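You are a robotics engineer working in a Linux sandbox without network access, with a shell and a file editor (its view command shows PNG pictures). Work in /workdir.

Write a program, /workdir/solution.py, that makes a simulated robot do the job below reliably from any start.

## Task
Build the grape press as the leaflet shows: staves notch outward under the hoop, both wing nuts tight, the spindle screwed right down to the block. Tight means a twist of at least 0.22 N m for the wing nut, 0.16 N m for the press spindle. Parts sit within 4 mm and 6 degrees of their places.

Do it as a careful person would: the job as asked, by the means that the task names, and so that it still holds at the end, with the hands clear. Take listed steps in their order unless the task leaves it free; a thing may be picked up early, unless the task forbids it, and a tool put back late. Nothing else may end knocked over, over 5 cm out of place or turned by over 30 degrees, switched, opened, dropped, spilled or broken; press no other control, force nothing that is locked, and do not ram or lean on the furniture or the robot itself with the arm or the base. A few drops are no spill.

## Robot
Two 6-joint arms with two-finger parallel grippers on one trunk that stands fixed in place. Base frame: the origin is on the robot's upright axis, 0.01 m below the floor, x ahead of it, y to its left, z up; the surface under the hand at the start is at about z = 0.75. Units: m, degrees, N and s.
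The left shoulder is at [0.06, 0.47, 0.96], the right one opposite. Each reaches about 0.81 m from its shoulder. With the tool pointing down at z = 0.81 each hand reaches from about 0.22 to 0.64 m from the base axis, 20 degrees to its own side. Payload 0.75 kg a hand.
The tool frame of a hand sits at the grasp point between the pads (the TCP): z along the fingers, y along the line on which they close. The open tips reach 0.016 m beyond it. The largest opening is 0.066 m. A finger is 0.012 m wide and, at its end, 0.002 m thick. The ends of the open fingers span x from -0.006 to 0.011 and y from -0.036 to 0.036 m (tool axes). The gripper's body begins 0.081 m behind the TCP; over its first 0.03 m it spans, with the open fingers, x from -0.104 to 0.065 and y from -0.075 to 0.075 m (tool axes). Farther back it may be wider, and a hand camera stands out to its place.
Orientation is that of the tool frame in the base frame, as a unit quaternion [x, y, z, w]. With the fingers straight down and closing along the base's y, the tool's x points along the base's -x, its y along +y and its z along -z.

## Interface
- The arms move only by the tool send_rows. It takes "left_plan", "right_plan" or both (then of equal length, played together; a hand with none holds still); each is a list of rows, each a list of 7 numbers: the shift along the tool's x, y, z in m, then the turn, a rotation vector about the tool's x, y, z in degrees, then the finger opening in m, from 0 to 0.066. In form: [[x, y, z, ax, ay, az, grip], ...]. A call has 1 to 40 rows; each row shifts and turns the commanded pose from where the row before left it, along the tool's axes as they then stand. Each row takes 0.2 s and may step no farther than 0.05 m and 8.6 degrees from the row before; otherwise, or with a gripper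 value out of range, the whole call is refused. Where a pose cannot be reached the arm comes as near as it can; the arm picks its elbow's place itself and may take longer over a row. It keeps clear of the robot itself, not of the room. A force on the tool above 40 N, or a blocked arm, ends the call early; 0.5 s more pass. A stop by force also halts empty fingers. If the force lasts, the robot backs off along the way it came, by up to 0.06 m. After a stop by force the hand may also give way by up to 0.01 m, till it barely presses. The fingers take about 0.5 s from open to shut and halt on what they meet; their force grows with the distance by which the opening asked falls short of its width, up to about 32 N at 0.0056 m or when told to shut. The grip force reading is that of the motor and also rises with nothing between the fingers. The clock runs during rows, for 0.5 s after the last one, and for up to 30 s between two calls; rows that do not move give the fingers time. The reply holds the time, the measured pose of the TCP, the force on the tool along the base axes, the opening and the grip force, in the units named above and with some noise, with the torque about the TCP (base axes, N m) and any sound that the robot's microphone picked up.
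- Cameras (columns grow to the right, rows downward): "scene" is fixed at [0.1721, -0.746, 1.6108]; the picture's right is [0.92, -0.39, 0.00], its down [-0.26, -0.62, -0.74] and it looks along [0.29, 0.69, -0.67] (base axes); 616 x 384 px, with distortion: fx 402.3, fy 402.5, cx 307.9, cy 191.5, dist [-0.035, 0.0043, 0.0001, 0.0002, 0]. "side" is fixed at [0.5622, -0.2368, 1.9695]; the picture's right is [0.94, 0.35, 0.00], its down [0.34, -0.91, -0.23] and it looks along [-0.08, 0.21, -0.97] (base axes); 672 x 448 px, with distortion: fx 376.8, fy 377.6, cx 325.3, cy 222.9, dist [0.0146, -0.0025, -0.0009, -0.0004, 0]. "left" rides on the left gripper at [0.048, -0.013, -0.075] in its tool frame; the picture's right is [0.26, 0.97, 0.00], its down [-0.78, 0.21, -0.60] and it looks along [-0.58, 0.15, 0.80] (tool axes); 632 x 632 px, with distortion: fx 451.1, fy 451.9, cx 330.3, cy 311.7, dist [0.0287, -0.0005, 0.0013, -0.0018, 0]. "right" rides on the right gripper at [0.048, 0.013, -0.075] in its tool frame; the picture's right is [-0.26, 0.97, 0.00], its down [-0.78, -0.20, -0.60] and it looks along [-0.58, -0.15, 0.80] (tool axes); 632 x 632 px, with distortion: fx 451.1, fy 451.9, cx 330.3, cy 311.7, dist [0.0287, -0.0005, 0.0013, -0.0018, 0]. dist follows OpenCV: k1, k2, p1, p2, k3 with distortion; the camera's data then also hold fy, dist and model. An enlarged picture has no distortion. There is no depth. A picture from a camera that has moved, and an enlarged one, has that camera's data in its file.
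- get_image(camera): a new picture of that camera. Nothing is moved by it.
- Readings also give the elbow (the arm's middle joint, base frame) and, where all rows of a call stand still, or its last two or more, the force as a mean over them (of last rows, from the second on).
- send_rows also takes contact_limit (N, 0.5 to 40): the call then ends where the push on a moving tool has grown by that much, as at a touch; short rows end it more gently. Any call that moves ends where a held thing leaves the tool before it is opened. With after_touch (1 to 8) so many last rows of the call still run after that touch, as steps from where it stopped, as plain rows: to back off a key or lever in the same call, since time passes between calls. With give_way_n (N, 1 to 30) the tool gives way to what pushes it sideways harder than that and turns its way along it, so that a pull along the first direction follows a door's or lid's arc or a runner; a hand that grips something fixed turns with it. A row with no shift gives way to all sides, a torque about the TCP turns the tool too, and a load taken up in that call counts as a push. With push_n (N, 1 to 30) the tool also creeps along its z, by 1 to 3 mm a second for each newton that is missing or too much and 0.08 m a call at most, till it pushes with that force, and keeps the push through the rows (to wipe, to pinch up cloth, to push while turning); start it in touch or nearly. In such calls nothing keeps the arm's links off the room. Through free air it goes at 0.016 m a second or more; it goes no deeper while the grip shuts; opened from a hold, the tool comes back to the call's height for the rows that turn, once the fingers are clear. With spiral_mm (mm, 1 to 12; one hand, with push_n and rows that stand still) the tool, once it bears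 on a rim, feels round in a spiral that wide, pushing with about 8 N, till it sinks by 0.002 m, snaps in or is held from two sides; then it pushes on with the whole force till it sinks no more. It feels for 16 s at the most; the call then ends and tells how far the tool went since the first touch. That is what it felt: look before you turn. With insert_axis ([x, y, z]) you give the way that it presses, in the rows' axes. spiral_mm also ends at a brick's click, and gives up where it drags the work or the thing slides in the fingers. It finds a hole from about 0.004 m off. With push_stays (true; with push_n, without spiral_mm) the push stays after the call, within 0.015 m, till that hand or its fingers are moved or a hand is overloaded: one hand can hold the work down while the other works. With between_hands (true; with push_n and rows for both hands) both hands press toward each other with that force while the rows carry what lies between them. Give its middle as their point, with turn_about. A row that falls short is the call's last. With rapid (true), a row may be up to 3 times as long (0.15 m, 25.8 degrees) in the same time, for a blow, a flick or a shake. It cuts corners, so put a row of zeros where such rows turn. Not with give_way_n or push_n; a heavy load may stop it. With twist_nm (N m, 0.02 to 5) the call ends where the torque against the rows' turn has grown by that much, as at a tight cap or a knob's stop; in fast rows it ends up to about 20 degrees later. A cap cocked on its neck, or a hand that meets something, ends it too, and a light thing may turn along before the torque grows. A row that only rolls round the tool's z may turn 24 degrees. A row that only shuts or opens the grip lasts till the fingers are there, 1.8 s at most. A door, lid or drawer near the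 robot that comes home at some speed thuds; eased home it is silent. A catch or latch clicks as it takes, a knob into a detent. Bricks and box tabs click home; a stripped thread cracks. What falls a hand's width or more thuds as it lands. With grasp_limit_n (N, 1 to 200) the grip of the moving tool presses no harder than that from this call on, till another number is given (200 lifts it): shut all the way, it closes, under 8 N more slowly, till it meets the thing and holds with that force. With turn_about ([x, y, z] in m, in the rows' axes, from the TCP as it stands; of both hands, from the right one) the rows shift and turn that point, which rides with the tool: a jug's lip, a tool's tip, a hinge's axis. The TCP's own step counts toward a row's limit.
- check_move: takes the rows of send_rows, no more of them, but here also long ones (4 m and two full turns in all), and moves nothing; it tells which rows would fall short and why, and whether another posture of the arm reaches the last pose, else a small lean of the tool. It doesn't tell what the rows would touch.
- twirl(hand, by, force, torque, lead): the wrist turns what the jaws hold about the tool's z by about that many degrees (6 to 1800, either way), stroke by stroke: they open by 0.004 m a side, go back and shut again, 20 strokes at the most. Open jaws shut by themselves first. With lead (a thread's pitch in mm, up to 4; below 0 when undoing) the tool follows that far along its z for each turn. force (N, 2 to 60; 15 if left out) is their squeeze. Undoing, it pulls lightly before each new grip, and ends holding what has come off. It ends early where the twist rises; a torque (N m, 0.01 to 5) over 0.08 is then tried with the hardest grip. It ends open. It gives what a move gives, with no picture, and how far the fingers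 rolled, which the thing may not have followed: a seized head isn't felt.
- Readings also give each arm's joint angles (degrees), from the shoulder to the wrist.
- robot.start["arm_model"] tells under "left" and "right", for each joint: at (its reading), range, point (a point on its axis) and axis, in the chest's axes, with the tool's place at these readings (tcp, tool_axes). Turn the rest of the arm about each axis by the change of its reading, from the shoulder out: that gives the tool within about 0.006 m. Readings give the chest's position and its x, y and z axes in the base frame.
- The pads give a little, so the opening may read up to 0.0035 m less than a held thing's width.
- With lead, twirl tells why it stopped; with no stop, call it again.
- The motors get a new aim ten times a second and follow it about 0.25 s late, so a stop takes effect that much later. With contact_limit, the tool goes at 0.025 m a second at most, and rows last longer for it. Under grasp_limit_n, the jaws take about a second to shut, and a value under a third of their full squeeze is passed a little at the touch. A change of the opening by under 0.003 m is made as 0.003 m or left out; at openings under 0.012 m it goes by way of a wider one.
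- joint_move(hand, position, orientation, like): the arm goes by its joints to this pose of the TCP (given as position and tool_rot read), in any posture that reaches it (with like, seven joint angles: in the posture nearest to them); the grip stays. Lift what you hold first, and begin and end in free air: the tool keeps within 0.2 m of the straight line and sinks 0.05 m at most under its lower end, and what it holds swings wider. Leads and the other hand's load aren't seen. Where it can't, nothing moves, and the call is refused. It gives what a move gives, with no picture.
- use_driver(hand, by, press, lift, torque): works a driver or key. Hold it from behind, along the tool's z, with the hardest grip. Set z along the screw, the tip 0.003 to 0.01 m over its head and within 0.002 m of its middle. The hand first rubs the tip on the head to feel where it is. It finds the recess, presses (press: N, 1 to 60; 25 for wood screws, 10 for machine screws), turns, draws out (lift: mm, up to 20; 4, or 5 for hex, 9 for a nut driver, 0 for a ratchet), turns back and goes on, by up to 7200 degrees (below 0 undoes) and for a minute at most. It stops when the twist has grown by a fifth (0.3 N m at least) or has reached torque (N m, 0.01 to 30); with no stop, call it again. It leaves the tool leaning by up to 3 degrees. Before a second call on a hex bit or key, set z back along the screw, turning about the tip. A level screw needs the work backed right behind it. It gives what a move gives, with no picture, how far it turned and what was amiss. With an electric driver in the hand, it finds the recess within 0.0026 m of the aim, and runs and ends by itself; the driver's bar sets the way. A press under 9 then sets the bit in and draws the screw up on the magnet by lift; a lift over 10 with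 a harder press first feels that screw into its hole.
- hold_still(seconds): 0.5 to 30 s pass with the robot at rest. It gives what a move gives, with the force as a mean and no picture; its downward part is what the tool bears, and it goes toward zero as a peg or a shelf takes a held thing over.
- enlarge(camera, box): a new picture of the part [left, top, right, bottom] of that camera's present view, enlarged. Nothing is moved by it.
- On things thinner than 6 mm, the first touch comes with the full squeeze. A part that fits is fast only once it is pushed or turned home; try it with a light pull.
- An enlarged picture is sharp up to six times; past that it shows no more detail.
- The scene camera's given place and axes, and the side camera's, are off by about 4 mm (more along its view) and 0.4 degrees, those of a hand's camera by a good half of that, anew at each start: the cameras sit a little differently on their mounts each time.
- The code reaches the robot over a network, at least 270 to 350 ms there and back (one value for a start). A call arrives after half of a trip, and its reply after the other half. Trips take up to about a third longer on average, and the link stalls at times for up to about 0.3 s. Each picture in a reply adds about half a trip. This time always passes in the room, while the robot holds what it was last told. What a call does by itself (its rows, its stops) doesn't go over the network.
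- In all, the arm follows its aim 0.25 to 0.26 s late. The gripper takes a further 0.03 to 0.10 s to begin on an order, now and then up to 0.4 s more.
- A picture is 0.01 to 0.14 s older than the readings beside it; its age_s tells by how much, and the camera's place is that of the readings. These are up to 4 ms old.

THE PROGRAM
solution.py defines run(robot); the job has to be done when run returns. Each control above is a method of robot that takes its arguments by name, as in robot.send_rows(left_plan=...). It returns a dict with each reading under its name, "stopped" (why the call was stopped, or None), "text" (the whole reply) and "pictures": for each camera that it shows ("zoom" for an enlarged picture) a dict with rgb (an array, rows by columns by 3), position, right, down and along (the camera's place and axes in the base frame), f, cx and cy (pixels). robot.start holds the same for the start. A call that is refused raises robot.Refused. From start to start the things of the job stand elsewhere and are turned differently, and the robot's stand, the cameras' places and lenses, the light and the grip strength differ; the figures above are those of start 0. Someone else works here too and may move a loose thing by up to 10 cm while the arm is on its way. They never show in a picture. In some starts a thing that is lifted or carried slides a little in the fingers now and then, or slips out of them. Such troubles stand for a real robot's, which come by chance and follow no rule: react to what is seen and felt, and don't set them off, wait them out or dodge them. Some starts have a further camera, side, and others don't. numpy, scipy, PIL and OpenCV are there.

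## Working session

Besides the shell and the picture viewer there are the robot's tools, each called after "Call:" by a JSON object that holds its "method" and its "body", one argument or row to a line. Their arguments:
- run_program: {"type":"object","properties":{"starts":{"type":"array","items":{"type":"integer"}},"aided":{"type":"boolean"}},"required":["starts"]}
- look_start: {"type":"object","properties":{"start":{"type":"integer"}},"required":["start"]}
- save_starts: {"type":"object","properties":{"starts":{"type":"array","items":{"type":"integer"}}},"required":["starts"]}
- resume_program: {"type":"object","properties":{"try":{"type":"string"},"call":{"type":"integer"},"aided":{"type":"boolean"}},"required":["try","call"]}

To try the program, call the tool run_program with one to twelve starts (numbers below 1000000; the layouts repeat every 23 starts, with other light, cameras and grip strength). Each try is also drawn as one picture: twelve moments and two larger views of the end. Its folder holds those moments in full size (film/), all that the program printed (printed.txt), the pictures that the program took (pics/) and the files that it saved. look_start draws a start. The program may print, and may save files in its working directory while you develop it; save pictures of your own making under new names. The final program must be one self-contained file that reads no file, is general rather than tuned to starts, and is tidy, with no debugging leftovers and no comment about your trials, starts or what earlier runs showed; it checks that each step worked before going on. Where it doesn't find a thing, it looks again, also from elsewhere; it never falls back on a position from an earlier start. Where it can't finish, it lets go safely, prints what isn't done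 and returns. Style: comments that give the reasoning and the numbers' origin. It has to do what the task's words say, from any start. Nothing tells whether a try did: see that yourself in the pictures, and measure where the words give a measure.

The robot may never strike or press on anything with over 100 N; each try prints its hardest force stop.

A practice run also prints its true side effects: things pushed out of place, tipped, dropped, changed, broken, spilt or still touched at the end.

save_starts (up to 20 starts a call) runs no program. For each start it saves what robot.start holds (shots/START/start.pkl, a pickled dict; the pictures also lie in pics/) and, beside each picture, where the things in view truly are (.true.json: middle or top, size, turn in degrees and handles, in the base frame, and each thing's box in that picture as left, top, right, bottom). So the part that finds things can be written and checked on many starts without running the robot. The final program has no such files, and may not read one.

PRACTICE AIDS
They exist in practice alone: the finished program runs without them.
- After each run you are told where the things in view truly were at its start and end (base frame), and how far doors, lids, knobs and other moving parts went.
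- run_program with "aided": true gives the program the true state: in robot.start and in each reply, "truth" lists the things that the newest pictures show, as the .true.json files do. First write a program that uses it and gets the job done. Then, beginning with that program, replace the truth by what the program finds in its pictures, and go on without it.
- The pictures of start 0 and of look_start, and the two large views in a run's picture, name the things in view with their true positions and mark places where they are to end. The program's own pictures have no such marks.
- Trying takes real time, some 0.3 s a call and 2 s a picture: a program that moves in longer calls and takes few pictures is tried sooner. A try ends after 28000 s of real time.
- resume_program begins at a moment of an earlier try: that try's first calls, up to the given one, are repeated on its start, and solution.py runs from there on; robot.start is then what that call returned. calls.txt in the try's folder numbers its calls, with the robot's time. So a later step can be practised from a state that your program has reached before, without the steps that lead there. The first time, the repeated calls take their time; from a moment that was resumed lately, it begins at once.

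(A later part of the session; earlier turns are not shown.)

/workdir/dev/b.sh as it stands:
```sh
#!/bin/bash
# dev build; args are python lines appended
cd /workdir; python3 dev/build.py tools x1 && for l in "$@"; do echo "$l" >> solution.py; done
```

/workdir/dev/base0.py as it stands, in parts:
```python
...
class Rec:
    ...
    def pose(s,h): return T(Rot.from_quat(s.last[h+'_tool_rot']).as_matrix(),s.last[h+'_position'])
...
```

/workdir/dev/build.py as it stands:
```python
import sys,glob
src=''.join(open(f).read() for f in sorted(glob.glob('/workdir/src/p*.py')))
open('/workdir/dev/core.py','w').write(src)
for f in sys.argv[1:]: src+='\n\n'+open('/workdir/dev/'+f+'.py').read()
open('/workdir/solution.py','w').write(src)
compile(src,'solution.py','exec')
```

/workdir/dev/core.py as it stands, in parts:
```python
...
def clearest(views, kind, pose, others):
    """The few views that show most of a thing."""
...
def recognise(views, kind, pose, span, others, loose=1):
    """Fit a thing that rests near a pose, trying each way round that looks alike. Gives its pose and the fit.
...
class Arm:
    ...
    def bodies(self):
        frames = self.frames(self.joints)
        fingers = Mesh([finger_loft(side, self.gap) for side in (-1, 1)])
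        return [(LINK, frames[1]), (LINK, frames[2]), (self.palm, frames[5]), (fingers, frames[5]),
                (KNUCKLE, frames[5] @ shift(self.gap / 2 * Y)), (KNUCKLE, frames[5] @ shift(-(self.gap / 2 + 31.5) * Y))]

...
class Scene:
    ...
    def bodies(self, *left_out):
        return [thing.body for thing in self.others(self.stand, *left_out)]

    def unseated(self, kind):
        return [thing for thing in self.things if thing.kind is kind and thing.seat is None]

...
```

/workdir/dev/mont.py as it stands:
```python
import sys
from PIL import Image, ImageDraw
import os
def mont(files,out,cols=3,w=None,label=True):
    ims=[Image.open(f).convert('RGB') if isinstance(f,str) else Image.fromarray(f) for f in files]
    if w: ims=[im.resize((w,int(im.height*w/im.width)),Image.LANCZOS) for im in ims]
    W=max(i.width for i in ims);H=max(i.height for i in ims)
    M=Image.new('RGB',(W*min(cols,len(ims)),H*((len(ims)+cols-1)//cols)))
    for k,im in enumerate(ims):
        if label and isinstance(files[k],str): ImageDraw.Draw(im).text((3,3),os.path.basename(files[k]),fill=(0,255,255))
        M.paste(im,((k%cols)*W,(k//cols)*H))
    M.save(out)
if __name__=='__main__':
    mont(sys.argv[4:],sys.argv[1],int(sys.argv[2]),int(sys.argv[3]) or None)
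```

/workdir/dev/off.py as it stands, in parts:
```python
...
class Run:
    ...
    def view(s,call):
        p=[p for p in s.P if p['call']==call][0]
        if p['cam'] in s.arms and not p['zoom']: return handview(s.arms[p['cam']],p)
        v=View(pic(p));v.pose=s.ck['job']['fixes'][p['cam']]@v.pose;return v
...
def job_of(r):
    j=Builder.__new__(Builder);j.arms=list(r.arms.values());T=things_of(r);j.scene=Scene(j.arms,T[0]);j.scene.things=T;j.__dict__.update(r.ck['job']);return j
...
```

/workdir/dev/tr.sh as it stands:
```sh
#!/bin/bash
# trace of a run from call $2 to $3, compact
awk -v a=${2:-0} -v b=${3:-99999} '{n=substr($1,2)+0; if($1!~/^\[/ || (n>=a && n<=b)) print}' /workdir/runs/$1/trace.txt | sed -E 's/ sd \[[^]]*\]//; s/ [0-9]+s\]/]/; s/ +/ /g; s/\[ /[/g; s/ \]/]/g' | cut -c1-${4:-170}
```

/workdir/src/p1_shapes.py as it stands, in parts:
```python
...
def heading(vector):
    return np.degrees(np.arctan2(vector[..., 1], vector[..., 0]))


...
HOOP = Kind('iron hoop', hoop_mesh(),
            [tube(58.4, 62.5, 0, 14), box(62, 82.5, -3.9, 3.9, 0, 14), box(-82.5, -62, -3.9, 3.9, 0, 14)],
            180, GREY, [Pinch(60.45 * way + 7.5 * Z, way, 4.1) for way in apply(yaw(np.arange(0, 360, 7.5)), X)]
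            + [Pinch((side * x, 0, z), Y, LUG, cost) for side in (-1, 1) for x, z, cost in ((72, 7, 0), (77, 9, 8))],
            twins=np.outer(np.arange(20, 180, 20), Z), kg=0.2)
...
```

```bash
cd /workdir; cat > dev/t1.py <<'E'
from off import *
r=Run('059_start61',85);j=job_of(r);h=j.scene.unseated(HOOP)[0]
print(heading(h.pose[:3,0]))
calls=[p['call'] for p in r.P if 547<=p['call']<=551 and not p['zoom']];print(calls)
r2=Run('059_start61')
t=time.time();p,f=recognise([r2.view(calls[-1])],HOOP,h.pose,12,j.scene.bodies(h));print(heading(p[:3,0]),f.support,f.count,time.time()-t)
V=[r.view(p['call']) for p in r.P if 45<=p['call']<=85]
t=time.time();p,f=recognise(clearest(V,HOOP,h.pose,j.scene.bodies(h)),HOOP,h.pose,7,j.scene.bodies(h));print(heading(p[:3,0]),f.support,f.count,time.time()-t)
print(len(HOOP.slants))
E
dev/py t1.py
```

```text
0.38998861477969876
[547, 550]
107.23784639902584 0.8255746 284 0.3551349639892578
106.7558273367696 0.6603583 1074 0.8001754283905029
13
```

```bash
cd /workdir; dev/b.sh "HASTY=False" "STOP='iron hoop'"
```

```text
(no output)
```

Call:
{"method": "resume_program", "body": {
  "try": "055_start52",
  "call": 586,
  "aided": true
}}

```text
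start 52: the program ran to its end; ended at 1498 s after 219 calls; force stops 0; side effects: none; picture: runs/060_start52/film.png
truly, at the start (base frame, m): oak stave middle [0.565, 0.461, 0.778], turned 142.0 degrees; oak stave middle [0.534, 0.35, 0.778], turned 173.0 degrees; oak stave middle [0.46, 0.227, 0.778], turned -103.0 degrees; oak stave middle [0.36, 0.279, 0.778], turned -77.0 degrees; oak stave middle [0.696, 0.428, 0.778], turned 88.0 degrees; oak stave middle [0.623, 0.339, 0.778], turned 173.0 degrees; oak stave middle [0.615, 0.275, 0.778], turned 173.0 degrees; oak stave middle [0.608, 0.21, 0.778], turned 173.0 degrees; iron hoop middle [0.731, 0.258, 0.737], turned -22.0 degrees; pressing plate middle [0.478, -0.26, 0.751], turned 88.0 degrees; pressing block middle [0.395, -0.146, 0.773], turned 119.0 degrees; press beam middle [0.408, -0.508, 0.741], turned 153.0 degrees; wing nut middle [0.504, -0.182, 0.742], turned -22.0 degrees; wing nut middle [0.365, -0.237, 0.742], turned 8.0 degrees; press spindle middle [0.585, -0.308, 0.748], turned -74.0 degrees
truly, at the end (base frame, m): oak stave middle [0.592, -0.002, 0.814], turned -8.0 degrees; oak stave middle [0.581, 0.038, 0.814], turned 38.0 degrees; oak stave middle [0.571, -0.038, 0.814], turned -52.0 degrees; oak stave middle [0.531, -0.05, 0.814], turned -97.0 degrees; oak stave middle [0.544, 0.059, 0.814], turned 82.0 degrees; oak stave middle [0.483, 0.011, 0.814], turned 173.0 degrees; oak stave middle [0.495, -0.029, 0.814], turned -142.0 degrees; oak stave middle [0.503, 0.048, 0.814], turned 127.0 degrees; iron hoop middle [0.538, 0.006, 0.854], turned 82.0 degrees; pressing plate middle [0.537, 0.005, 0.805], turned -9.0 degrees; pressing block middle [0.395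, -0.146, 0.773], turned 119.0 degrees; press beam middle [0.408, -0.508, 0.741], turned 153.0 degrees; wing nut middle [0.504, -0.182, 0.742], turned -22.0 degrees; wing nut middle [0.365, -0.237, 0.742], turned 8.0 degrees; press spindle middle [0.585, -0.308, 0.748], turned -74.0 degrees
resume 055_start52/ck_586 1040.7
lost iron hoop 628
lost iron hoop 674
lost iron hoop 705
lost iron hoop 755
lost iron hoop 791
Stopped: dev stop. Not done: the hoop, the block, the beam, the wing nuts, the spindle.
```

```bash
cd /workdir; dev/tr.sh 060_start52 586 999 190 | grep -v "settle\|check_place"
```

```text
[591] inspected iron hoop [161.6 274.8 0.8 0.4 74.9]
[591] TAKE iron hoop left 4.1 swivel 0 [-52.4 30.2 7.5] tilt 38 cost 9.5 final False at [161.6 274.8 0.8 0.4 74.9] ([0.731, 0.258, 0.737], -22.0, 0, [0.73, 0.744])
[600] grip 0 gap 5.4
[602] check_hold sup 0.34 n 167 [-0.8 0.5 -0.7 1.2 -0. -1.1]
[602] check_hold sup 0.85 n 194 [0.3 -0.1 2.7 0.9 2.1 -3.4]
[605] check_hold sup 0.86 n 195 [0. 0. 0. 0.2 0. -0.3]
[605] check_hold sup 0.86 n 195 [-0. 0. 0. 0.2 0. -0.3]
[607] lower [-1.7 2.9 -3.1 0.5 0.5 0.2]
[608] check_hold sup 0.88 n 195 [0. -0.4 -1.2 0. 0.7 0.]
[608] check_hold sup 0.93 n 187 [0.1 -0.9 -2.5 -0.6 -0.3 0.8]
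[610] grip 20.9 gap 20.5
[615] inspected iron hoop [-160. 464.9 0.3 0.3 67.]
[615] TAKE iron hoop left 7.8 swivel 0 [72. 0. 7.] tilt 30 cost 0.4 final True at [-160. 464.9 0.3 0.3 67.] ([0.432, 0.484, 0.737], -30.0, 0, [0.73, 0.744])
[622] grip 0 gap 7.6
[624] check_hold sup 0.50 n 53 [-0.6 0.6 -1.2 0.3 1.2 0.3]
[624] check_hold sup 0.86 n 83 [1.4 0.3 -1.2 0.2 17.3 -0.]
[627] grip 23.1 gap 22.7
[628] LOST iron hoop [-161.7 463.5 -0.7 0.5 66.6] ['fetch', 'take']
[640] searched True MB 204
[640] STOCK 12 cpu 11
[640] FOUND iron hoop [-162.6 464.9 0.3 0.9 -113.6] ([0.432, 0.485, 0.737], -30.0, 0, [0.73, 0.744])
[644] inspected iron hoop [-162.4 466. 1. 0.1 -113.6]
[644] TAKE iron hoop left 4.1 swivel 0 [-23.1 55.8 7.5] tilt 38 cost 2.2 final True at [-162.4 466. 1. 0.1 -113.6] ([0.432, 0.485, 0.737], -30.0, 0, [0.73, 0.744])
[651] grip 0 gap 5.8
[653] check_hold sup 0.36 n 177 [-0.7 -0.4 -0.2 -0.8 0.3 0.9]
[653] check_hold sup 0.70 n 172 [0.6 2.1 -0.6 0.3 -0.3 1.3]
[653] PUT iron hoop [0. 0. 125. 0. 0.] gap 5.8
[661] check_hold sup 0.67 n 634 [-0.3 -0.7 0.3 -0.1 -0.3 0.8]
[661] check_hold sup 0.66 n 632 [-0.3 -0.7 0.3 -0.1 -0.3 0.8]
[664] lower [-0.7 0.1 -5. 0.2 0. 0.2]
[665] lower [1.1 0.5 -0.5 0.2 -0.4 0.]
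[668] check_hold sup 0.64 n 623 [-0.5 -0.1 -0.8 0.2 -0.1 0.1]
[668] check_hold sup 0.63 n 624 [-0.5 -0.1 -0.9 0.4 -0.2 0.]
[668] misfit [1. 0.5 0.5 0.1]
[668] put True 15
[670] grip 21.6 gap 22.0
[674] LEFT [2.8 4.1 117.7 5.7 -0.6]
[674] LOST iron hoop [2.8 4.1 117.7 5.7 -0.6] []
[686] likeliest iron hoop 5 [541.6 -0.3 855.6] 0.76
[686] likeliest iron hoop 5 [541.6 -0.2 855.6] 0.77
[686] likeliest iron hoop 5 [541.6 -0.2 855.6] 0.77
[686] likeliest iron hoop 5 [541.6 -0.2 855.7] 0.75
[686] likeliest iron hoop 5 [541.6 -0.2 855.6] 0.77
[686] likeliest iron hoop 5 [542.2 -0.3 859.2] 0.5
[686] STOCK 12 cpu 19
[686] FOUND iron hoop [2.7 3.9 118.4 6.1 -0.2] ([0.541, 0.009, 0.855], 83.0, 6, [0.838, 0.871])
[690] inspected iron hoop [1.9 4.3 118.5 6.5 -0.6]
[690] TAKE iron hoop left 4.1 swivel 0 [-55.8 -23.1 7.5] tilt 35 cost 2.6 final True at [1.9 4.3 118.5 6.5 -0.6] ([0.541, 0.009, 0.855], 83.0, 6, [0.838, 0.871])
[701] grip 0 gap 12.6
[702] grip 22.1 gap 22.7
[704] grip 0 gap 11.5
[705] LOST iron hoop [-3. 2.2 168. 6.9 -0.9] ['fetch', 'take', 'travel', 'follow', 'send']
[717] likeliest iron hoop 5 [539.8 -2.4 854.9] 0.4
[717] likeliest iron hoop 5 [533.2 -0.2 900.9] 0.2
[717] likeliest iron hoop 5 [538.1 2.1 857.6] 0.76
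[717] likeliest iron hoop 5 [526.7 -1.3 887.2] 0.32
[717] likeliest iron hoop 5 [538.1 2.1 857.6] 0.76
[717] likeliest iron hoop 5 [530.6 2.5 884.9] 0.29
[717] STOCK 12 cpu 26
[717] FOUND iron hoop [-1.1 5.8 120.4 10.9 178.2] ([0.537, 0.012, 0.857], 81.0, 11, [0.838, 0.877])
[723] inspected iron hoop [-2.3 7.4 120.9 11.5 178.3]
[723] TAKE iron hoop left 4.1 swivel 0 [52.4 30.2 7.5] tilt 40 cost 5.2 final True at [-2.3 7.4 120.9 11.5 178.3] ([0.537, 0.012, 0.857], 81.0, 11, [0.838, 0.877])
[732] grip 0 gap 5.0
[736] check_hold sup 0.68 n 622 [1. -0.6 0.2 0.8 -0.1 -0.7]
[736] check_hold sup 0.67 n 621 [1. -0.6 0.1 0.9 -0.1 -0.7]
[736] PUT iron hoop [0. 0. 125. 0. 180.] gap 5.0
[741] check_hold sup 0.67 n 711 [-0.5 0.6 -0.4 0.5 -0.5 0.]
[741] check_hold sup 0.67 n 712 [-0.5 0.6 -0.4 0.5 -0.5 0.]
[745] lower [0.3 0.6 -3.6 -0. -0.4 -0.1]
[746] lower [-0.7 -0.1 -0.9 0.1 0.1 0.2]
[749] check_hold sup 0.61 n 692 [0.7 -0.3 0.6 -0.3 -0. 0.3]
[749] check_hold sup 0.60 n 693 [0.7 -0.3 0.5 -0.3 -0. 0.3]
[749] misfit [0.4 -1.4 0.4 0.]
[749] put True 13
[751] grip 20.5 gap 20.5
[755] LEFT [1.6 4. 117.2 0.9 -178.2]
[755] LOST iron hoop [1.6 4. 117.2 0.9 -178.2] []
[767] likeliest iron hoop 5 [539.3 -0.4 856.6] 0.75
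[767] likeliest iron hoop 5 [539.3 -0.4 856.6] 0.75
[767] likeliest iron hoop 5 [539.3 -0.4 856.6] 0.75
[767] likeliest iron hoop 5 [539.3 -0.4 856.6] 0.75
[767] likeliest iron hoop 5 [539.3 -0.4 856.6] 0.75
[767] likeliest iron hoop 5 [538.8 -0.4 859.6] 0.49
[767] STOCK 12 cpu 36
[767] FOUND iron hoop [0.3 3.4 119.4 1.9 -178.4] ([0.538, 0.008, 0.856], 85.0, 2, [0.846, 0.867])
[773] inspected iron hoop [-0.1 4.1 119.8 2.4 -178.6]
[773] TAKE iron hoop left 4.1 swivel 0 [52.4 30.2 7.5] tilt 32 cost 3.9 final True at [-0.1 4.1 119.8 2.4 -178.6] ([0.538, 0.008, 0.856], 85.0, 2, [0.846, 0.867])
[783] grip 0 gap 11.9
[784] grip 18.1 gap 18.0
[790] grip 0 gap 11.5
[791] LOST iron hoop [0.4 2.2 169.9 3.1 -179.4] ['fetch', 'take', 'travel', 'follow', 'send']
[803] likeliest iron hoop 5 [538.6 -2.2 854.7] 0.73
[803] likeliest iron hoop 5 [536.5 -3.2 904.2] 0.16
[803] likeliest iron hoop 5 [538.6 -2.2 854.7] 0.73
[803] likeliest iron hoop 5 [527.8 -13. 893.7] 0.29
[803] likeliest iron hoop 5 [538.6 -2.2 854.7] 0.73
[803] likeliest iron hoop 5 [532.7 -5.9 889.8] 0.33
[803] STOCK 12 cpu 44
[803] FOUND iron hoop [-0.1 1.6 117.5 0.6 178.8] ([0.538, 0.006, 0.854], 82.0, 0, [0.847, 0.862])
[803] CKPT iron hoop real 418 cpu 44
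[805] END real 424 cpu 44
```

```bash
cd /workdir; cp -r src /tmp/src_bak14; dev/b.sh "HASTY=False" "SKIP=True" "NOSIDE=.2"; df -h /workdir | tail -1
```

```text
/dev/vda        252G   19G   63G  24% /
```

Call:
{"method": "run_program", "body": {
  "starts": [50,62,63,64,65,67,68],
  "aided": true
}}

```text
start 50: the program ran to its end; ended at 2884 s after 1251 calls; force stops 0; side effects: none; picture: runs/061_start50/film.png
truly, at the start (base frame, m): oak stave middle [0.393, 0.49, 0.785], turned -125.0 degrees; oak stave middle [0.264, 0.288, 0.785], turned -38.0 degrees; oak stave middle [0.395, 0.267, 0.785], turned 4.0 degrees; oak stave middle [0.344, 0.152, 0.785], turned 119.0 degrees; oak stave middle [0.515, 0.506, 0.785], turned -103.0 degrees; oak stave middle [0.558, 0.343, 0.785], turned 177.0 degrees; oak stave middle [0.555, 0.278, 0.785], turned 177.0 degrees; oak stave middle [0.589, 0.186, 0.785], turned -74.0 degrees; iron hoop middle [0.682, 0.32, 0.745], turned -4.0 degrees; pressing plate middle [0.356, -0.467, 0.758], turned 170.0 degrees; pressing block middle [0.529, -0.178, 0.78], turned -175.0 degrees; press beam middle [0.702, -0.369, 0.749], turned -37.0 degrees; wing nut middle [0.357, -0.203, 0.749], turned 14.0 degrees; wing nut middle [0.457, -0.419, 0.749], turned -139.0 degrees; press spindle middle [0.484, -0.275, 0.755], turned -138.0 degrees
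truly, at the end (base frame, m): oak stave middle [0.46, 0.043, 0.822], turned 132.0 degrees; oak stave middle [0.538, 0.041, 0.821], turned 43.0 degrees; oak stave middle [0.534, -0.038, 0.821], turned -48.0 degrees; oak stave middle [0.5, 0.058, 0.821], turned 88.0 degrees; oak stave middle [0.442, 0.005, 0.821], turned 178.0 degrees; oak stave middle [0.495, -0.052, 0.821], turned -92.0 degrees; oak stave middle [0.456, -0.034, 0.821], turned -137.0 degrees; oak stave middle [0.551, 0.0, 0.821], turned -3.0 degrees; iron hoop middle [0.498, 0.002, 0.862], turned 87.0 degrees; pressing plate middle [0.499, 0.006, 0.812], turned 108.0 degrees; pressing block middle [0.5, 0.006, 0.846], turned 145.0 degrees; press beam middle [0.497, 0.004, 0.914], turned 87.0 degrees; wing nut middle [0.502, 0.108, 0.93], turned -86.0 degrees; wing nut middle [0.492, -0.102, 0.93], turned -93.0 degrees; press spindle middle [0.497, 0.004, 0.931], turned -96.0 degrees
lost press beam 553
lost wing nut 754
lost press spindle 1049
The press is built.

start 62: the program ran to its end; ended at 2604 s after 1203 calls; force stops 0; side effects: none; picture: runs/061_start62/film.png
truly, at the start (base frame, m): oak stave middle [0.411, 0.344, 0.793], turned 64.0 degrees; oak stave middle [0.404, 0.167, 0.793], turned -157.0 degrees; oak stave middle [0.452, 0.209, 0.793], turned 180.0 degrees; oak stave middle [0.333, 0.173, 0.793], turned -57.0 degrees; oak stave middle [0.573, 0.431, 0.793], turned 101.0 degrees; oak stave middle [0.542, 0.274, 0.793], turned 180.0 degrees; oak stave middle [0.542, 0.209, 0.793], turned 180.0 degrees; oak stave middle [0.541, 0.144, 0.793], turned 180.0 degrees; iron hoop middle [0.674, 0.266, 0.752], turned 16.0 degrees; pressing plate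 middle [0.293, -0.061, 0.766], turned -70.0 degrees; pressing block middle [0.553, -0.265, 0.788], turned -14.0 degrees; press beam middle [0.659, -0.426, 0.756], turned -50.0 degrees; wing nut middle [0.331, -0.243, 0.757], turned 45.0 degrees; wing nut middle [0.41, -0.375, 0.757], turned -100.0 degrees; press spindle middle [0.473, -0.298, 0.763], turned -32.0 degrees; leaflet middle [0.727, -0.072, 0.878], turned -89.0 degrees
truly, at the end (base frame, m): oak stave middle [0.457, -0.029, 0.829], turned 135.0 degrees; oak stave middle [0.496, -0.014, 0.829], turned 90.0 degrees; oak stave middle [0.441, -0.069, 0.829], turned 180.0 degrees; oak stave middle [0.496, -0.124, 0.829], turned -89.0 degrees; oak stave middle [0.535, -0.03, 0.829], turned 45.0 degrees; oak stave middle [0.457, -0.107, 0.829], turned -135.0 degrees; oak stave middle [0.535, -0.108, 0.829], turned -46.0 degrees; oak stave middle [0.551, -0.07, 0.829], turned 0.0 degrees; iron hoop middle [0.496, -0.069, 0.869], turned 90.0 degrees; pressing plate middle [0.497, -0.067, 0.82], turned 108.0 degrees; pressing block middle [0.497, -0.066, 0.854], turned -102.0 degrees; press beam middle [0.497, -0.068, 0.921], turned 90.0 degrees; wing nut middle [0.496, 0.036, 0.938], turned -32.0 degrees; wing nut middle [0.495, -0.174, 0.938], turned -129.0 degrees; press spindle middle [0.497, -0.068, 0.938], turned -170.0 degrees
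The press is built.

start 63: the program ran to its end; ended at 2998 s after 1470 calls; force stops 0; side effects: none; picture: runs/061_start63/film.png
truly, at the start (base frame, m): oak stave middle [0.575, 0.519, 0.79], turned -55.0 degrees; oak stave middle [0.346, 0.319, 0.79], turned -119.0 degrees; oak stave middle [0.43, 0.334, 0.79], turned 73.0 degrees; oak stave middle [0.327, 0.198, 0.79], turned -138.0 degrees; oak stave middle [0.612, 0.426, 0.79], turned 175.0 degrees; oak stave middle [0.606, 0.361, 0.79], turned 175.0 degrees; oak stave middle [0.6, 0.297, 0.79], turned 175.0 degrees; oak stave middle [0.595, 0.232, 0.79], turned 175.0 degrees; iron hoop middle [0.745, 0.325, 0.749], turned -1.0 degrees; pressing plate middle [0.362, -0.3, 0.763], turned 151.0 degrees; pressing block middle [0.576, -0.172, 0.785], turned -87.0 degrees; press beam middle [0.686, -0.383, 0.753], turned -94.0 degrees; wing nut middle [0.424, -0.171, 0.754], turned -70.0 degrees; wing nut middle [0.431, -0.45, 0.754], turned 84.0 degrees; press spindle middle [0.582, -0.358, 0.759], turned 62.0 degrees
truly, at the end (base frame, m): oak stave middle [0.526, -0.031, 0.826], turned -96.0 degrees; oak stave middle [0.496, 0.066, 0.826], turned 130.0 degrees; oak stave middle [0.567, -0.018, 0.826], turned -51.0 degrees; oak stave middle [0.586, 0.019, 0.826], turned -5.0 degrees; oak stave middle [0.573, 0.059, 0.826], turned 40.0 degrees; oak stave middle [0.478, 0.028, 0.826], turned 175.0 degrees; oak stave middle [0.489, -0.011, 0.826], turned -141.0 degrees; oak stave middle [0.536, 0.078, 0.826], turned 85.0 degrees; iron hoop middle [0.533, 0.024, 0.866], turned 85.0 degrees; pressing plate middle [0.533, 0.024, 0.817], turned 44.0 degrees; pressing block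 middle [0.533, 0.025, 0.851], turned -147.0 degrees; press beam middle [0.53, 0.024, 0.918], turned -95.0 degrees; wing nut middle [0.54, 0.129, 0.935], turned 162.0 degrees; wing nut middle [0.522, -0.081, 0.935], turned 86.0 degrees; press spindle middle [0.53, 0.024, 0.935], turned 157.0 degrees
lost pressing plate 137
lost pressing plate 183
lost pressing plate 228
lost pressing plate 277
The press is built.

start 64: the program ran to its end; ended at 2488 s after 1278 calls; force stops 0; side effects: none; picture: runs/061_start64/film.png
truly, at the start (base frame, m): oak stave middle [0.389, 0.333, 0.786], turned 82.0 degrees; oak stave middle [0.429, 0.22, 0.786], turned 104.0 degrees; oak stave middle [0.476, 0.131, 0.786], turned -174.0 degrees; oak stave middle [0.517, 0.025, 0.786], turned -54.0 degrees; oak stave middle [0.505, 0.369, 0.786], turned -46.0 degrees; oak stave middle [0.559, 0.204, 0.786], turned -174.0 degrees; oak stave middle [0.566, 0.14, 0.786], turned -174.0 degrees; oak stave middle [0.572, 0.075, 0.786], turned -174.0 degrees; iron hoop middle [0.713, 0.104, 0.745], turned -31.0 degrees; pressing plate middle [0.353, -0.447, 0.759], turned -67.0 degrees; pressing block middle [0.539, -0.358, 0.781], turned -95.0 degrees; press beam middle [0.576, -0.623, 0.749], turned -71.0 degrees; wing nut middle [0.439, -0.394, 0.75], turned 111.0 degrees; wing nut middle [0.49, -0.559, 0.75], turned 112.0 degrees; press spindle middle [0.683, -0.406, 0.756], turned 123.0 degrees
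truly, at the end (base frame, m): oak stave middle [0.514, -0.183, 0.822], turned -130.0 degrees; oak stave middle [0.603, -0.135, 0.822], turned 5.0 degrees; oak stave middle [0.506, -0.107, 0.822], turned 141.0 degrees; oak stave middle [0.553, -0.196, 0.822], turned -85.0 degrees; oak stave middle [0.59, -0.176, 0.822], turned -39.0 degrees; oak stave middle [0.583, -0.098, 0.822], turned 51.0 degrees; oak stave middle [0.495, -0.146, 0.822], turned -174.0 degrees; oak stave middle [0.543, -0.086, 0.822], turned 96.0 degrees; iron hoop middle [0.551, -0.14, 0.863], turned -84.0 degrees; pressing plate middle [0.55, -0.139, 0.813], turned 0.0 degrees; pressing block middle [0.55, -0.139, 0.847], turned 138.0 degrees; press beam middle [0.548, -0.14, 0.914], turned 96.0 degrees; wing nut middle [0.558, -0.245, 0.931], turned 59.0 degrees; wing nut middle [0.602, 0.023, 0.747], turned 25.0 degrees; press spindle middle [0.548, -0.14, 0.931], turned 180.0 degrees
lost wing nut 1034
gave up 1098 dev: not found on the table
The press is built.

start 65: the program ran to its end; ended at 3204 s after 1560 calls; force stops 2, the hardest at 40 N; side effects: none; picture: runs/061_start65/film.png
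truly, at the start (base frame, m): oak stave middle [0.316, 0.378, 0.782], turned -34.0 degrees; oak stave middle [0.318, 0.243, 0.782], turned 168.0 degrees; oak stave middle [0.454, 0.177, 0.782], turned -21.0 degrees; oak stave middle [0.341, 0.09, 0.782], turned 103.0 degrees; oak stave middle [0.514, 0.481, 0.782], turned 134.0 degrees; oak stave middle [0.574, 0.293, 0.782], turned -176.0 degrees; oak stave middle [0.578, 0.228, 0.782], turned -176.0 degrees; oak stave middle [0.583, 0.163, 0.782], turned -176.0 degrees; iron hoop middle [0.67, 0.248, 0.741], turned 3.0 degrees; pressing plate middle [0.408, -0.267, 0.755], turned 99.0 degrees; pressing block middle [0.646, -0.267, 0.777], turned 129.0 degrees; press beam middle [0.76, -0.452, 0.745], turned -138.0 degrees; wing nut middle [0.318, -0.352, 0.746], turned -165.0 degrees; wing nut middle [0.395, -0.394, 0.746], turned -47.0 degrees; press spindle middle [0.593, -0.435, 0.752], turned -72.0 degrees
truly, at the end (base frame, m): oak stave middle [0.499, -0.056, 0.818], turned -176.0 degrees; oak stave middle [0.589, -0.01, 0.818], turned 50.0 degrees; oak stave middle [0.557, -0.106, 0.818], turned -85.0 degrees; oak stave middle [0.608, -0.048, 0.818], turned 6.0 degrees; oak stave middle [0.512, -0.016, 0.818], turned 139.0 degrees; oak stave middle [0.595, -0.088, 0.818], turned -41.0 degrees; oak stave middle [0.518, -0.093, 0.818], turned -131.0 degrees; oak stave middle [0.55, 0.003, 0.818], turned 94.0 degrees; iron hoop middle [0.555, -0.05, 0.859], turned -86.0 degrees; pressing plate middle [0.555, -0.051, 0.809], turned 172.0 degrees; pressing block middle [0.556, -0.051, 0.843], turned 97.0 degrees; press beam middle [0.554, -0.051, 0.91], turned -86.0 degrees; wing nut middle [0.546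, 0.053, 0.927], turned -8.0 degrees; wing nut middle [0.561, -0.157, 0.927], turned -9.0 degrees; press spindle middle [0.554, -0.051, 0.927], turned -134.0 degrees
lost pressing plate 134
lost press beam 856
The press is built.

start 67: the program ran to its end; ended at 2690 s after 1141 calls; force stops 2, the hardest at 40 N; side effects: none; picture: runs/061_start67/film.png
truly, at the start (base frame, m): oak stave middle [0.418, 0.351, 0.792], turned 177.0 degrees; oak stave middle [0.457, 0.229, 0.792], turned -179.0 degrees; oak stave middle [0.459, 0.164, 0.792], turned -179.0 degrees; oak stave middle [0.332, -0.011, 0.792], turned -1.0 degrees; oak stave middle [0.605, 0.369, 0.792], turned 87.0 degrees; oak stave middle [0.547, 0.231, 0.792], turned -179.0 degrees; oak stave middle [0.549, 0.166, 0.792], turned -179.0 degrees; oak stave middle [0.55, 0.101, 0.792], turned -179.0 degrees; iron hoop middle [0.717, 0.205, 0.752], turned 3.0 degrees; pressing plate middle [0.648, -0.216, 0.765], turned 78.0 degrees; pressing block middle [0.628, -0.387, 0.787], turned -3.0 degrees; press beam middle [0.649, -0.558, 0.756], turned 75.0 degrees; wing nut middle [0.281, -0.413, 0.756], turned -10.0 degrees; wing nut middle [0.344, -0.482, 0.756], turned 89.0 degrees; press spindle middle [0.529, -0.435, 0.762], turned 60.0 degrees
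truly, at the end (base frame, m): oak stave middle [0.471, -0.152, 0.828], turned -134.0 degrees; oak stave middle [0.549, -0.15, 0.828], turned -42.0 degrees; oak stave middle [0.509, -0.057, 0.828], turned 91.0 degrees; oak stave middle [0.547, -0.072, 0.828], turned 47.0 degrees; oak stave middle [0.454, -0.113, 0.828], turned -179.0 degrees; oak stave middle [0.511, -0.167, 0.828], turned -89.0 degrees; oak stave middle [0.564, -0.111, 0.828], turned 0.0 degrees; oak stave middle [0.471, -0.075, 0.828], turned 136.0 degrees; iron hoop middle [0.51, -0.113, 0.869], turned 91.0 degrees; pressing plate middle [0.509, -0.112, 0.819], turned 34.0 degrees; pressing block middle [0.51, -0.111, 0.853], turned 19.0 degrees; press beam middle [0.51, -0.112, 0.921], turned 91.0 degrees; wing nut middle [0.507, -0.007, 0.937], turned -114.0 degrees; wing nut middle [0.511, -0.217, 0.937], turned 35.0 degrees; press spindle middle [0.51, -0.112, 0.937], turned -26.0 degrees
no side camera
lost press spindle 603
The press is built.

start 68: the program ran to its end; ended at 2478 s after 1081 calls; force stops 0; side effects: none; picture: runs/061_start68/film.png
truly, at the start (base frame, m): oak stave middle [0.477, 0.451, 0.782], turned 153.0 degrees; oak stave middle [0.364, 0.336, 0.782], turned 99.0 degrees; oak stave middle [0.368, 0.22, 0.782], turned -88.0 degrees; oak stave middle [0.438, 0.211, 0.782], turned -5.0 degrees; oak stave middle [0.753, 0.404, 0.782], turned -91.0 degrees; oak stave middle [0.583, 0.342, 0.782], turned 175.0 degrees; oak stave middle [0.578, 0.277, 0.782], turned 175.0 degrees; oak stave middle [0.378, 0.141, 0.782], turned -76.0 degrees; iron hoop middle [0.689, 0.291, 0.742], turned -5.0 degrees; pressing plate middle [0.308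, -0.079, 0.755], turned -36.0 degrees; pressing block middle [0.55, -0.153, 0.777], turned 78.0 degrees; press beam middle [0.631, -0.379, 0.746], turned 108.0 degrees; wing nut middle [0.339, -0.247, 0.746], turned 89.0 degrees; wing nut middle [0.428, -0.494, 0.746], turned 136.0 degrees; press spindle middle [0.451, -0.332, 0.752], turned -173.0 degrees; leaflet middle [0.745, -0.021, 0.868], turned -92.0 degrees
truly, at the end (base frame, m): oak stave middle [0.552, 0.04, 0.819], turned 41.0 degrees; oak stave middle [0.475, 0.046, 0.819], turned 130.0 degrees; oak stave middle [0.545, -0.037, 0.819], turned -50.0 degrees; oak stave middle [0.514, 0.059, 0.819], turned 86.0 degrees; oak stave middle [0.457, 0.009, 0.819], turned 175.0 degrees; oak stave middle [0.505, -0.05, 0.819], turned -95.0 degrees; oak stave middle [0.468, -0.031, 0.819], turned -140.0 degrees; oak stave middle [0.564, 0.0, 0.818], turned -5.0 degrees; iron hoop middle [0.513, 0.004, 0.859], turned 85.0 degrees; pressing plate middle [0.511, 0.006, 0.81], turned 62.0 degrees; pressing block middle [0.511, 0.005, 0.843], turned 70.0 degrees; press beam middle [0.51, 0.006, 0.911], turned 85.0 degrees; wing nut middle [0.501, -0.1, 0.927], turned 69.0 degrees; wing nut middle [0.518, 0.109, 0.927], turned -28.0 degrees; press spindle middle [0.51, 0.006, 0.928], turned -157.0 degrees
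no side camera
The press is built.
```

```bash
cd /workdir; dev/tr.sh 061_start64 985 1100 190 | grep -v "check_place"
```

```text
[985] check_hold sup 0.30 n 91 [0.3 0.1 0.2 -0. 1.1 -0.2]
[985] check_hold sup 0.43 n 71 [5.9 0.3 -6. -1. 0.9 2.]
[985] check_hold sup 0.40 n 95 [-1.1 -0.2 -1.3 0.6 1.9 -0.5]
[985] misfit [6.6 -1.4 2.6 0.3]
[990] settle 1.6 4 [-0. -0. 1.6 -0.1 -0.5 -0.9] q [29.1 42.2 67.8 72.9 53.1 -93.]
[993] check_hold sup 0.31 n 76 [0.3 0.1 -0.8 -0.1 0.1 -0.]
[993] check_hold sup 0.39 n 80 [4.1 0.5 -6.6 -0. -10.8 -0.2]
[993] check_hold sup 0.32 n 108 [3.4 -0.2 -1. 0.3 -6.9 8.1]
[993] check_hold sup 0.43 n 107 [8.2 1.6 -2.4 -4.1 5.5 -1.9]
[997] settle 0.8 4 [0.5 -0.2 0.6 -0.3 0.1 0.1] q [29.4 42. 72.1 83.7 50.2 -100.8]
[998] lower [-0.7 0.4 -1.4 0.2 0.2 0.1]
[999] swing right 0 press False gap 3.8 tq [-0. -0. 0.1]
[1002] check_hold sup 0.35 n 100 [0.3 0. 0.6 0.3 1.7 -0.3]
[1002] check_hold sup 0.50 n 79 [6.1 1.3 -8.7 -3.4 2.2 -0.9]
[1002] check_hold sup 0.41 n 120 [-3.3 -0.6 -2.1 -3.4 -1. -3.3]
[1002] misfit [9.9 -8.1 2. 3.6]
[1004] settle 1.0 1 [0.4 0.7 0.6 0.1 -0.3 0.1] q [30.9 41.1 73.6 89.7 46.3 -104.2]
[1007] check_hold sup 0.13 n 102 [-0.3 -0.1 -0. -0. -0. 0.1]
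[1007] check_hold sup 0.25 n 108 [-5.2 -0.1 5.2 3.8 -1.7 -3.8]
[1007] check_hold sup 0.25 n 101 [-1.6 0.3 1.3 -0.8 -3.7 -15.2]
[1007] check_hold sup 0.27 n 212 [5.3 -0.5 4.4 12.3 -9.9 2.9]
[1011] settle 0.4 4 [0.2 0.2 0.2 0.3 -0.1 0.1] q [29.4 43.2 70.9 85. 51.1 -97.]
[1012] lower [0.2 -0.1 -2.6 -0.1 -0.2 0.2]
[1013] swing right 0 press False gap 3.8 tq [-0. -0. -0.2]
[1016] check_hold sup 0.32 n 95 [1.3 -0.1 0.4 0.1 2.4 0.]
[1016] check_hold sup 0.51 n 85 [1.5 -1.3 -1.6 3.6 0.4 0.5]
[1016] check_hold sup 0.54 n 89 [1.9 0. -0.8 0.6 -0.8 -4.9]
[1016] misfit [2.6 -9.2 1.3 3.3]
[1018] settle 1.2 1 [1. 0.5 0.5 0. -0.1 -0.1] q [28.8 44.9 66.2 82. 55.2 -93.5]
[1021] check_hold sup 0.23 n 73 [0.3 0. -0.5 -0. -0.2 0.1]
[1021] check_hold sup 0.29 n 83 [-5.4 0.9 1.7 -3.1 -7.6 -0.2]
[1021] check_hold sup 0.27 n 75 [-2.3 -0.3 0.8 -4.6 2.3 -6.2]
[1021] check_hold sup 0.25 n 238 [9.6 -1. -2.6 7.9 -17.4 9.2]
[1022] settle 1.0 1 [-0.1 0. -1. -0.1 0.4 0.3] q [28.8 45.7 66.2 82.1 55.5 -94.]
[1023] lower [-0.6 -1.7 -5.3 -0.3 -0.2 0.1]
[1024] swing right 0 press False gap 3.8 tq [0. 0.1 0.4]
[1027] check_hold sup 0.31 n 75 [-0.2 -0.1 -0. -0.7 0.6 1.]
[1027] check_hold sup 0.50 n 92 [-3.5 -0.3 8. 1.7 -0.5 -0.1]
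[1027] check_hold sup 0.39 n 88 [3.4 -3.3 0.8 0.6 1.1 -19.1]
[1027] misfit [10.5 -9.4 0.2 1.4]
[1027] START NUT False 61
[1027] ASIDE wing nut
[1028] lower [-1.5 -2.2 -6.7 -0.4 -0.3 0.3]
[1030] ! send_rows heard: thud
[1030] grip 19.3 gap 19.8
[1034] LOST wing nut [-0.7 115.5 181. 0.2 -101.4] ['put_aside', 'leave']
[1046] likeliest wing nut 5 [534.9 -39. 936.4] 0.21
[1046] likeliest wing nut 5 [530.6 -24.8 920.9] 0.21
[1046] likeliest wing nut 5 [522.8 -38.9 923.1] 0.22
[1046] likeliest wing nut 5 [543.5 -24.5 909.2] 0.32
[1046] likeliest wing nut 5 [525.2 -38.9 921.4] 0.25
[1046] likeliest wing nut 5 [528.4 -30.7 909.6] 0.47
[1046] searched False MB 621
[1098] searched False MB 770
[1098] GAVE UP dev: not found on the table
[1098] CKPT gave up real 2568 cpu 667
```

```bash
cd /workdir; dev/tr.sh 061_start63 86 330 170 | grep -v "check_place\|settle\|likeliest\|STOCK"
```

```text
[100] searched True MB 633
[100] leaflet [172.1 -42.8 1. 0.8 11.6] 
[100] stave rack [0.1 310.3 -0.5 0.1 180.] 
[100] iron hoop [186.4 319.3 0.2 0.9 -85.8] 
[100] pressing plate [-140.4 -338.3 -0.1 0.1 4.3] 
[100] press beam [190.2 -391.8 -0.1 0.1 -178.8] 
[100] spindle holder [55. -345.4 -0.7 0.3 -0.2] 
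[100] pressing block [61.8 -191.8 -0.3 0.2 3.4] 
[100] wing nut [-89.5 -203.8 0. 0. 114.5] 
[100] wing nut [-58.6 -481.8 0.1 0. 88.2] 
[100] oak stave [-127.7 299.8 -1. 0.1 77.9] 
[100] oak stave [-209.8 277.6 -0.6 0.1 -113.9] 
[100] oak stave [0.5 497.4 -0.7 0.1 -50.3] 
[100] oak stave [45.3 277.9 -1.6 0.2 180.] 
[100] oak stave [-218.7 155.2 -0.6 0.1 -132.7] 
[100] oak stave [45.1 213.1 -1. 0.2 179.6] 
[100] oak stave [45.3 407.7 -0.9 0.1 180.] 
[100] oak stave [45. 343. -1.4 0.1 -179.6] 
[100] press spindle [99.8 -337.9 5.8 74.7 -22.2] 
[100] CKPT found real 634 cpu 102
[106] inspected pressing plate [-139.7 -337.7 0.2 0.1 4.7]
[106] TAKE pressing plate right 24 swivel 0 [0. -0. 28.] tilt 53 cost 1.5 final True at [-139.7 -337.7 0.2 0.1 4.7] ([0.362, -0.3, 0.763], 151.0, 0, [0.742, 0.783])
[112] grip 0 gap 22.7
[114] check_hold sup 0.72 n 306 [-0. -0.9 -0.3 0.1 0. 0.1]
[114] check_hold sup 0.72 n 307 [-0. -0.9 -0.3 0.6 0. 0.5]
[114] PUT pressing plate [0. 0. 53.6 0. -105.] gap 22.7
[121] check_hold sup 0.36 n 577 [1.6 0.2 1.3 0.8 3. -1.]
[121] check_hold sup 0.63 n 577 [3.5 -0.3 2. -2.1 0.7 -1.3]
[128] lower [-2.1 1. 0.5 0.2 0.2 -0.1]
[131] check_hold sup 0.61 n 535 [0.4 0.1 -0.4 -0.2 0.1 -0.1]
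[131] check_hold sup 0.60 n 537 [0.4 0.1 -0.4 -1.4 0.1 -1.]
[131] misfit [1.9 0.4 0.1 0.]
[131] put True 17
[133] grip 38.2 gap 37.7
[137] LEFT [1.4 2.7 54.1 0.2 -104.9]
[137] LOST pressing plate [1.4 2.7 54.1 0.2 -104.9] []
[149] FOUND pressing plate [1.7 2.4 54.6 0.5 -106.] ([0.533, 0.026, 0.817], 41.0, 0, [0.796, 0.837])
[153] inspected pressing plate [2.7 2.7 53.6 0.2 -106.6]
[153] TAKE pressing plate left 24 swivel 0 [0. 0. 28.] tilt 38 cost 0.4 final True at [2.7 2.7 53.6 0.2 -106.6] ([0.533, 0.026, 0.817], 41.0, 0, [0.796, 0.837])
[160] grip 0 gap 23.0
[164] check_hold sup 0.56 n 479 [0.7 0.8 0.6 0.1 -0.2 0.1]
[164] check_hold sup 0.56 n 478 [0.7 0.8 0.6 0.2 -0.2 0.2]
[164] check_hold sup 0.56 n 477 [-0.7 -0.3 -0.9 0.2 -0. -0.2]
[164] PUT pressing plate [0. 0. 53.6 0. -120.] gap 23.0
[171] check_hold sup 0.53 n 494 [-0.7 0.1 0.3 0.1 0.2 -0.1]
[171] check_hold sup 0.53 n 494 [-0.7 0.1 0.3 0.1 0.2 -0.1]
[171] check_hold sup 0.53 n 494 [-0.2 0.6 0.2 -0.2 -0.2 -0.]
[174] lower [1. 1.9 -0.4 0.3 -0.1 -0.1]
[177] check_hold sup 0.57 n 490 [-0.3 -0.2 -0.3 0. 0.4 0.1]
[177] check_hold sup 0.57 n 490 [-0.3 -0.2 -0.3 0.1 0.4 0.2]
[177] check_hold sup 0.58 n 498 [0.2 -0.1 0.5 -0.4 -0.1 -0.6]
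[177] misfit [2.2 0.1 0.2 0.]
[177] put True 13
[179] grip 38.5 gap 39.0
[183] LEFT [-0.2 -2.1 54. 0.1 -119.1]
[183] LOST pressing plate [-0.2 -2.1 54. 0.1 -119.1] []
[195] FOUND pressing plate [0.1 -2.1 54.5 0.4 -119.3] ([0.531, 0.022, 0.817], 31.0, 0, [0.796, 0.837])
[199] inspected pressing plate [0.6 -2.8 53.3 0.3 -120.6]
[199] TAKE pressing plate left 24 swivel 0 [0. 0. 28.] tilt 38 cost 0.5 final True at [0.6 -2.8 53.3 0.3 -120.6] ([0.531, 0.022, 0.817], 31.0, 0, [0.796, 0.837])
[205] grip 0 gap 22.7
[209] check_hold sup 0.54 n 499 [0.1 -0.5 0.2 0.3 -0. -0.2]
[209] check_hold sup 0.52 n 504 [0.1 -0.6 0.2 -1.9 0. -3.1]
[209] check_hold sup 0.52 n 508 [0.6 0.4 -0.2 0.2 -0.3 2.3]
[209] PUT pressing plate [0. 0. 53.6 0. -120.] gap 22.7
[214] check_hold sup 0.40 n 497 [0.6 0. -0.1 0.6 -0.6 -0.5]
[214] check_hold sup 0.49 n 505 [0.9 -1.1 -1. -2.1 0.3 -2.9]
[214] check_hold sup 0.50 n 491 [1.7 -0.7 0.2 -0.1 -0.2 -0.6]
[219] lower [0.5 1.1 -0.4 0.1 -0. 0.2]
[222] check_hold sup 0.49 n 478 [-0.8 -0. -0.3 -0.2 0.4 0.5]
[222] check_hold sup 0.57 n 498 [-1.5 0.7 0.7 0.3 0.2 0.5]
[222] check_hold sup 0.57 n 499 [-1.3 1. 0.4 -0.2 -0. -0.]
[222] misfit [2.2 -0. 0.1 0.]
[222] put True 13
[224] grip 38.2 gap 37.7
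[228] LEFT [1.7 -1.2 53.9 0.3 -120.3]
[228] LOST pressing plate [1.7 -1.2 53.9 0.3 -120.3] []
[240] FOUND pressing plate [2. -1.3 54.6 0.4 -16.7] ([0.533, 0.023, 0.817], 27.0, 0, [0.796, 0.837])
[244] inspected pressing plate [2.8 -1.1 53.2 0.2 -14.8]
[244] TAKE pressing plate left 24 swivel 0 [0. 0. 28.] tilt 38 cost 0.5 final True at [2.8 -1.1 53.2 0.2 -14.8] ([0.533, 0.023, 0.817], 27.0, 0, [0.796, 0.837])
[253] grip 0 gap 23.0
[257] check_hold sup 0.53 n 498 [0.1 -0.1 0.3 0.2 -0.2 -0.1]
[257] check_hold sup 0.54 n 499 [0.1 -0.1 0.3 0.3 -0.2 -0.]
[257] check_hold sup 0.54 n 500 [0.2 -0.2 -0.3 -0.2 -0.2 0.6]
[257] PUT pressing plate [0. 0. 53.6 0. -0.] gap 23.0
[262] check_hold sup 0.50 n 473 [-0.8 -0.1 0.1 -0.1 0.3 -0.]
[262] check_hold sup 0.51 n 456 [-0.2 -0.5 -1.3 0.8 0. 2.2]
[262] check_hold sup 0.50 n 473 [0.5 -0.1 0.4 0.1 0.4 3.2]
[268] lower [2.2 0.2 -0.2 0. -0.1 0.1]
[271] check_hold sup 0.56 n 480 [-0.2 -0. -0. -0.2 0.2 -0.2]
[271] check_hold sup 0.56 n 474 [-0.2 -0. -0.1 -0.9 0.2 -1.1]
[271] check_hold sup 0.56 n 474 [-0. -0. 0.2 -0. 0.2 1.4]
[271] misfit [2.2 -0. 0.1 0.]
[271] put True 14
[273] grip 38.5 gap 39.0
[277] LEFT [2.2 -1.1 54. 0.2 -2.4]
[277] LOST pressing plate [2.2 -1.1 54. 0.2 -2.4] []
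[289] FOUND pressing plate [2.6 -1.1 54.5 0.4 -6.4] ([0.534, 0.023, 0.817], 41.0, 0, [0.796, 0.837])
[293] inspected pressing plate [3.4 -0.5 53.2 0.2 -4.6]
[293] TAKE pressing plate left 24 swivel 0 [0. 0. 28.] tilt 38 cost 0.4 final True at [3.4 -0.5 53.2 0.2 -4.6] ([0.534, 0.023, 0.817], 41.0, 0, [0.796, 0.837])
[304] grip 0 gap 23.0
[308] check_hold sup 0.59 n 472 [0.6 -0.1 -0.1 0.2 -0.3 -0.6]
[308] check_hold sup 0.59 n 483 [0.6 -0.2 -0.1 2.5 -0.2 2.5]
[308] PUT pressing plate [0. 0. 53.6 0. -0.] gap 22.7
[313] check_hold sup 0.50 n 468 [-0.9 0.1 0.6 -0.1 0.3 -0.1]
[313] check_hold sup 0.50 n 467 [-0.9 0.1 0.6 -1.5 0.4 -2.]
[313] check_hold sup 0.49 n 466 [0.9 0.1 0.1 -0. 0.4 2.5]
[322] lower [0.9 -0.3 -0. 0.1 -0.1 0.]
[325] check_hold sup 0.57 n 466 [0. 0. -0.1 -0.2 0.1 -0.3]
[325] check_hold sup 0.57 n 475 [0. 0. -0.1 -1.1 0.2 -1.5]
[325] check_hold sup 0.58 n 472 [-0.2 -0. 0. -0.1 0.2 1.4]
[325] misfit [0.8 -0. 0. 0.]
[325] put True 17
[327] grip 38.5 gap 39.0
```

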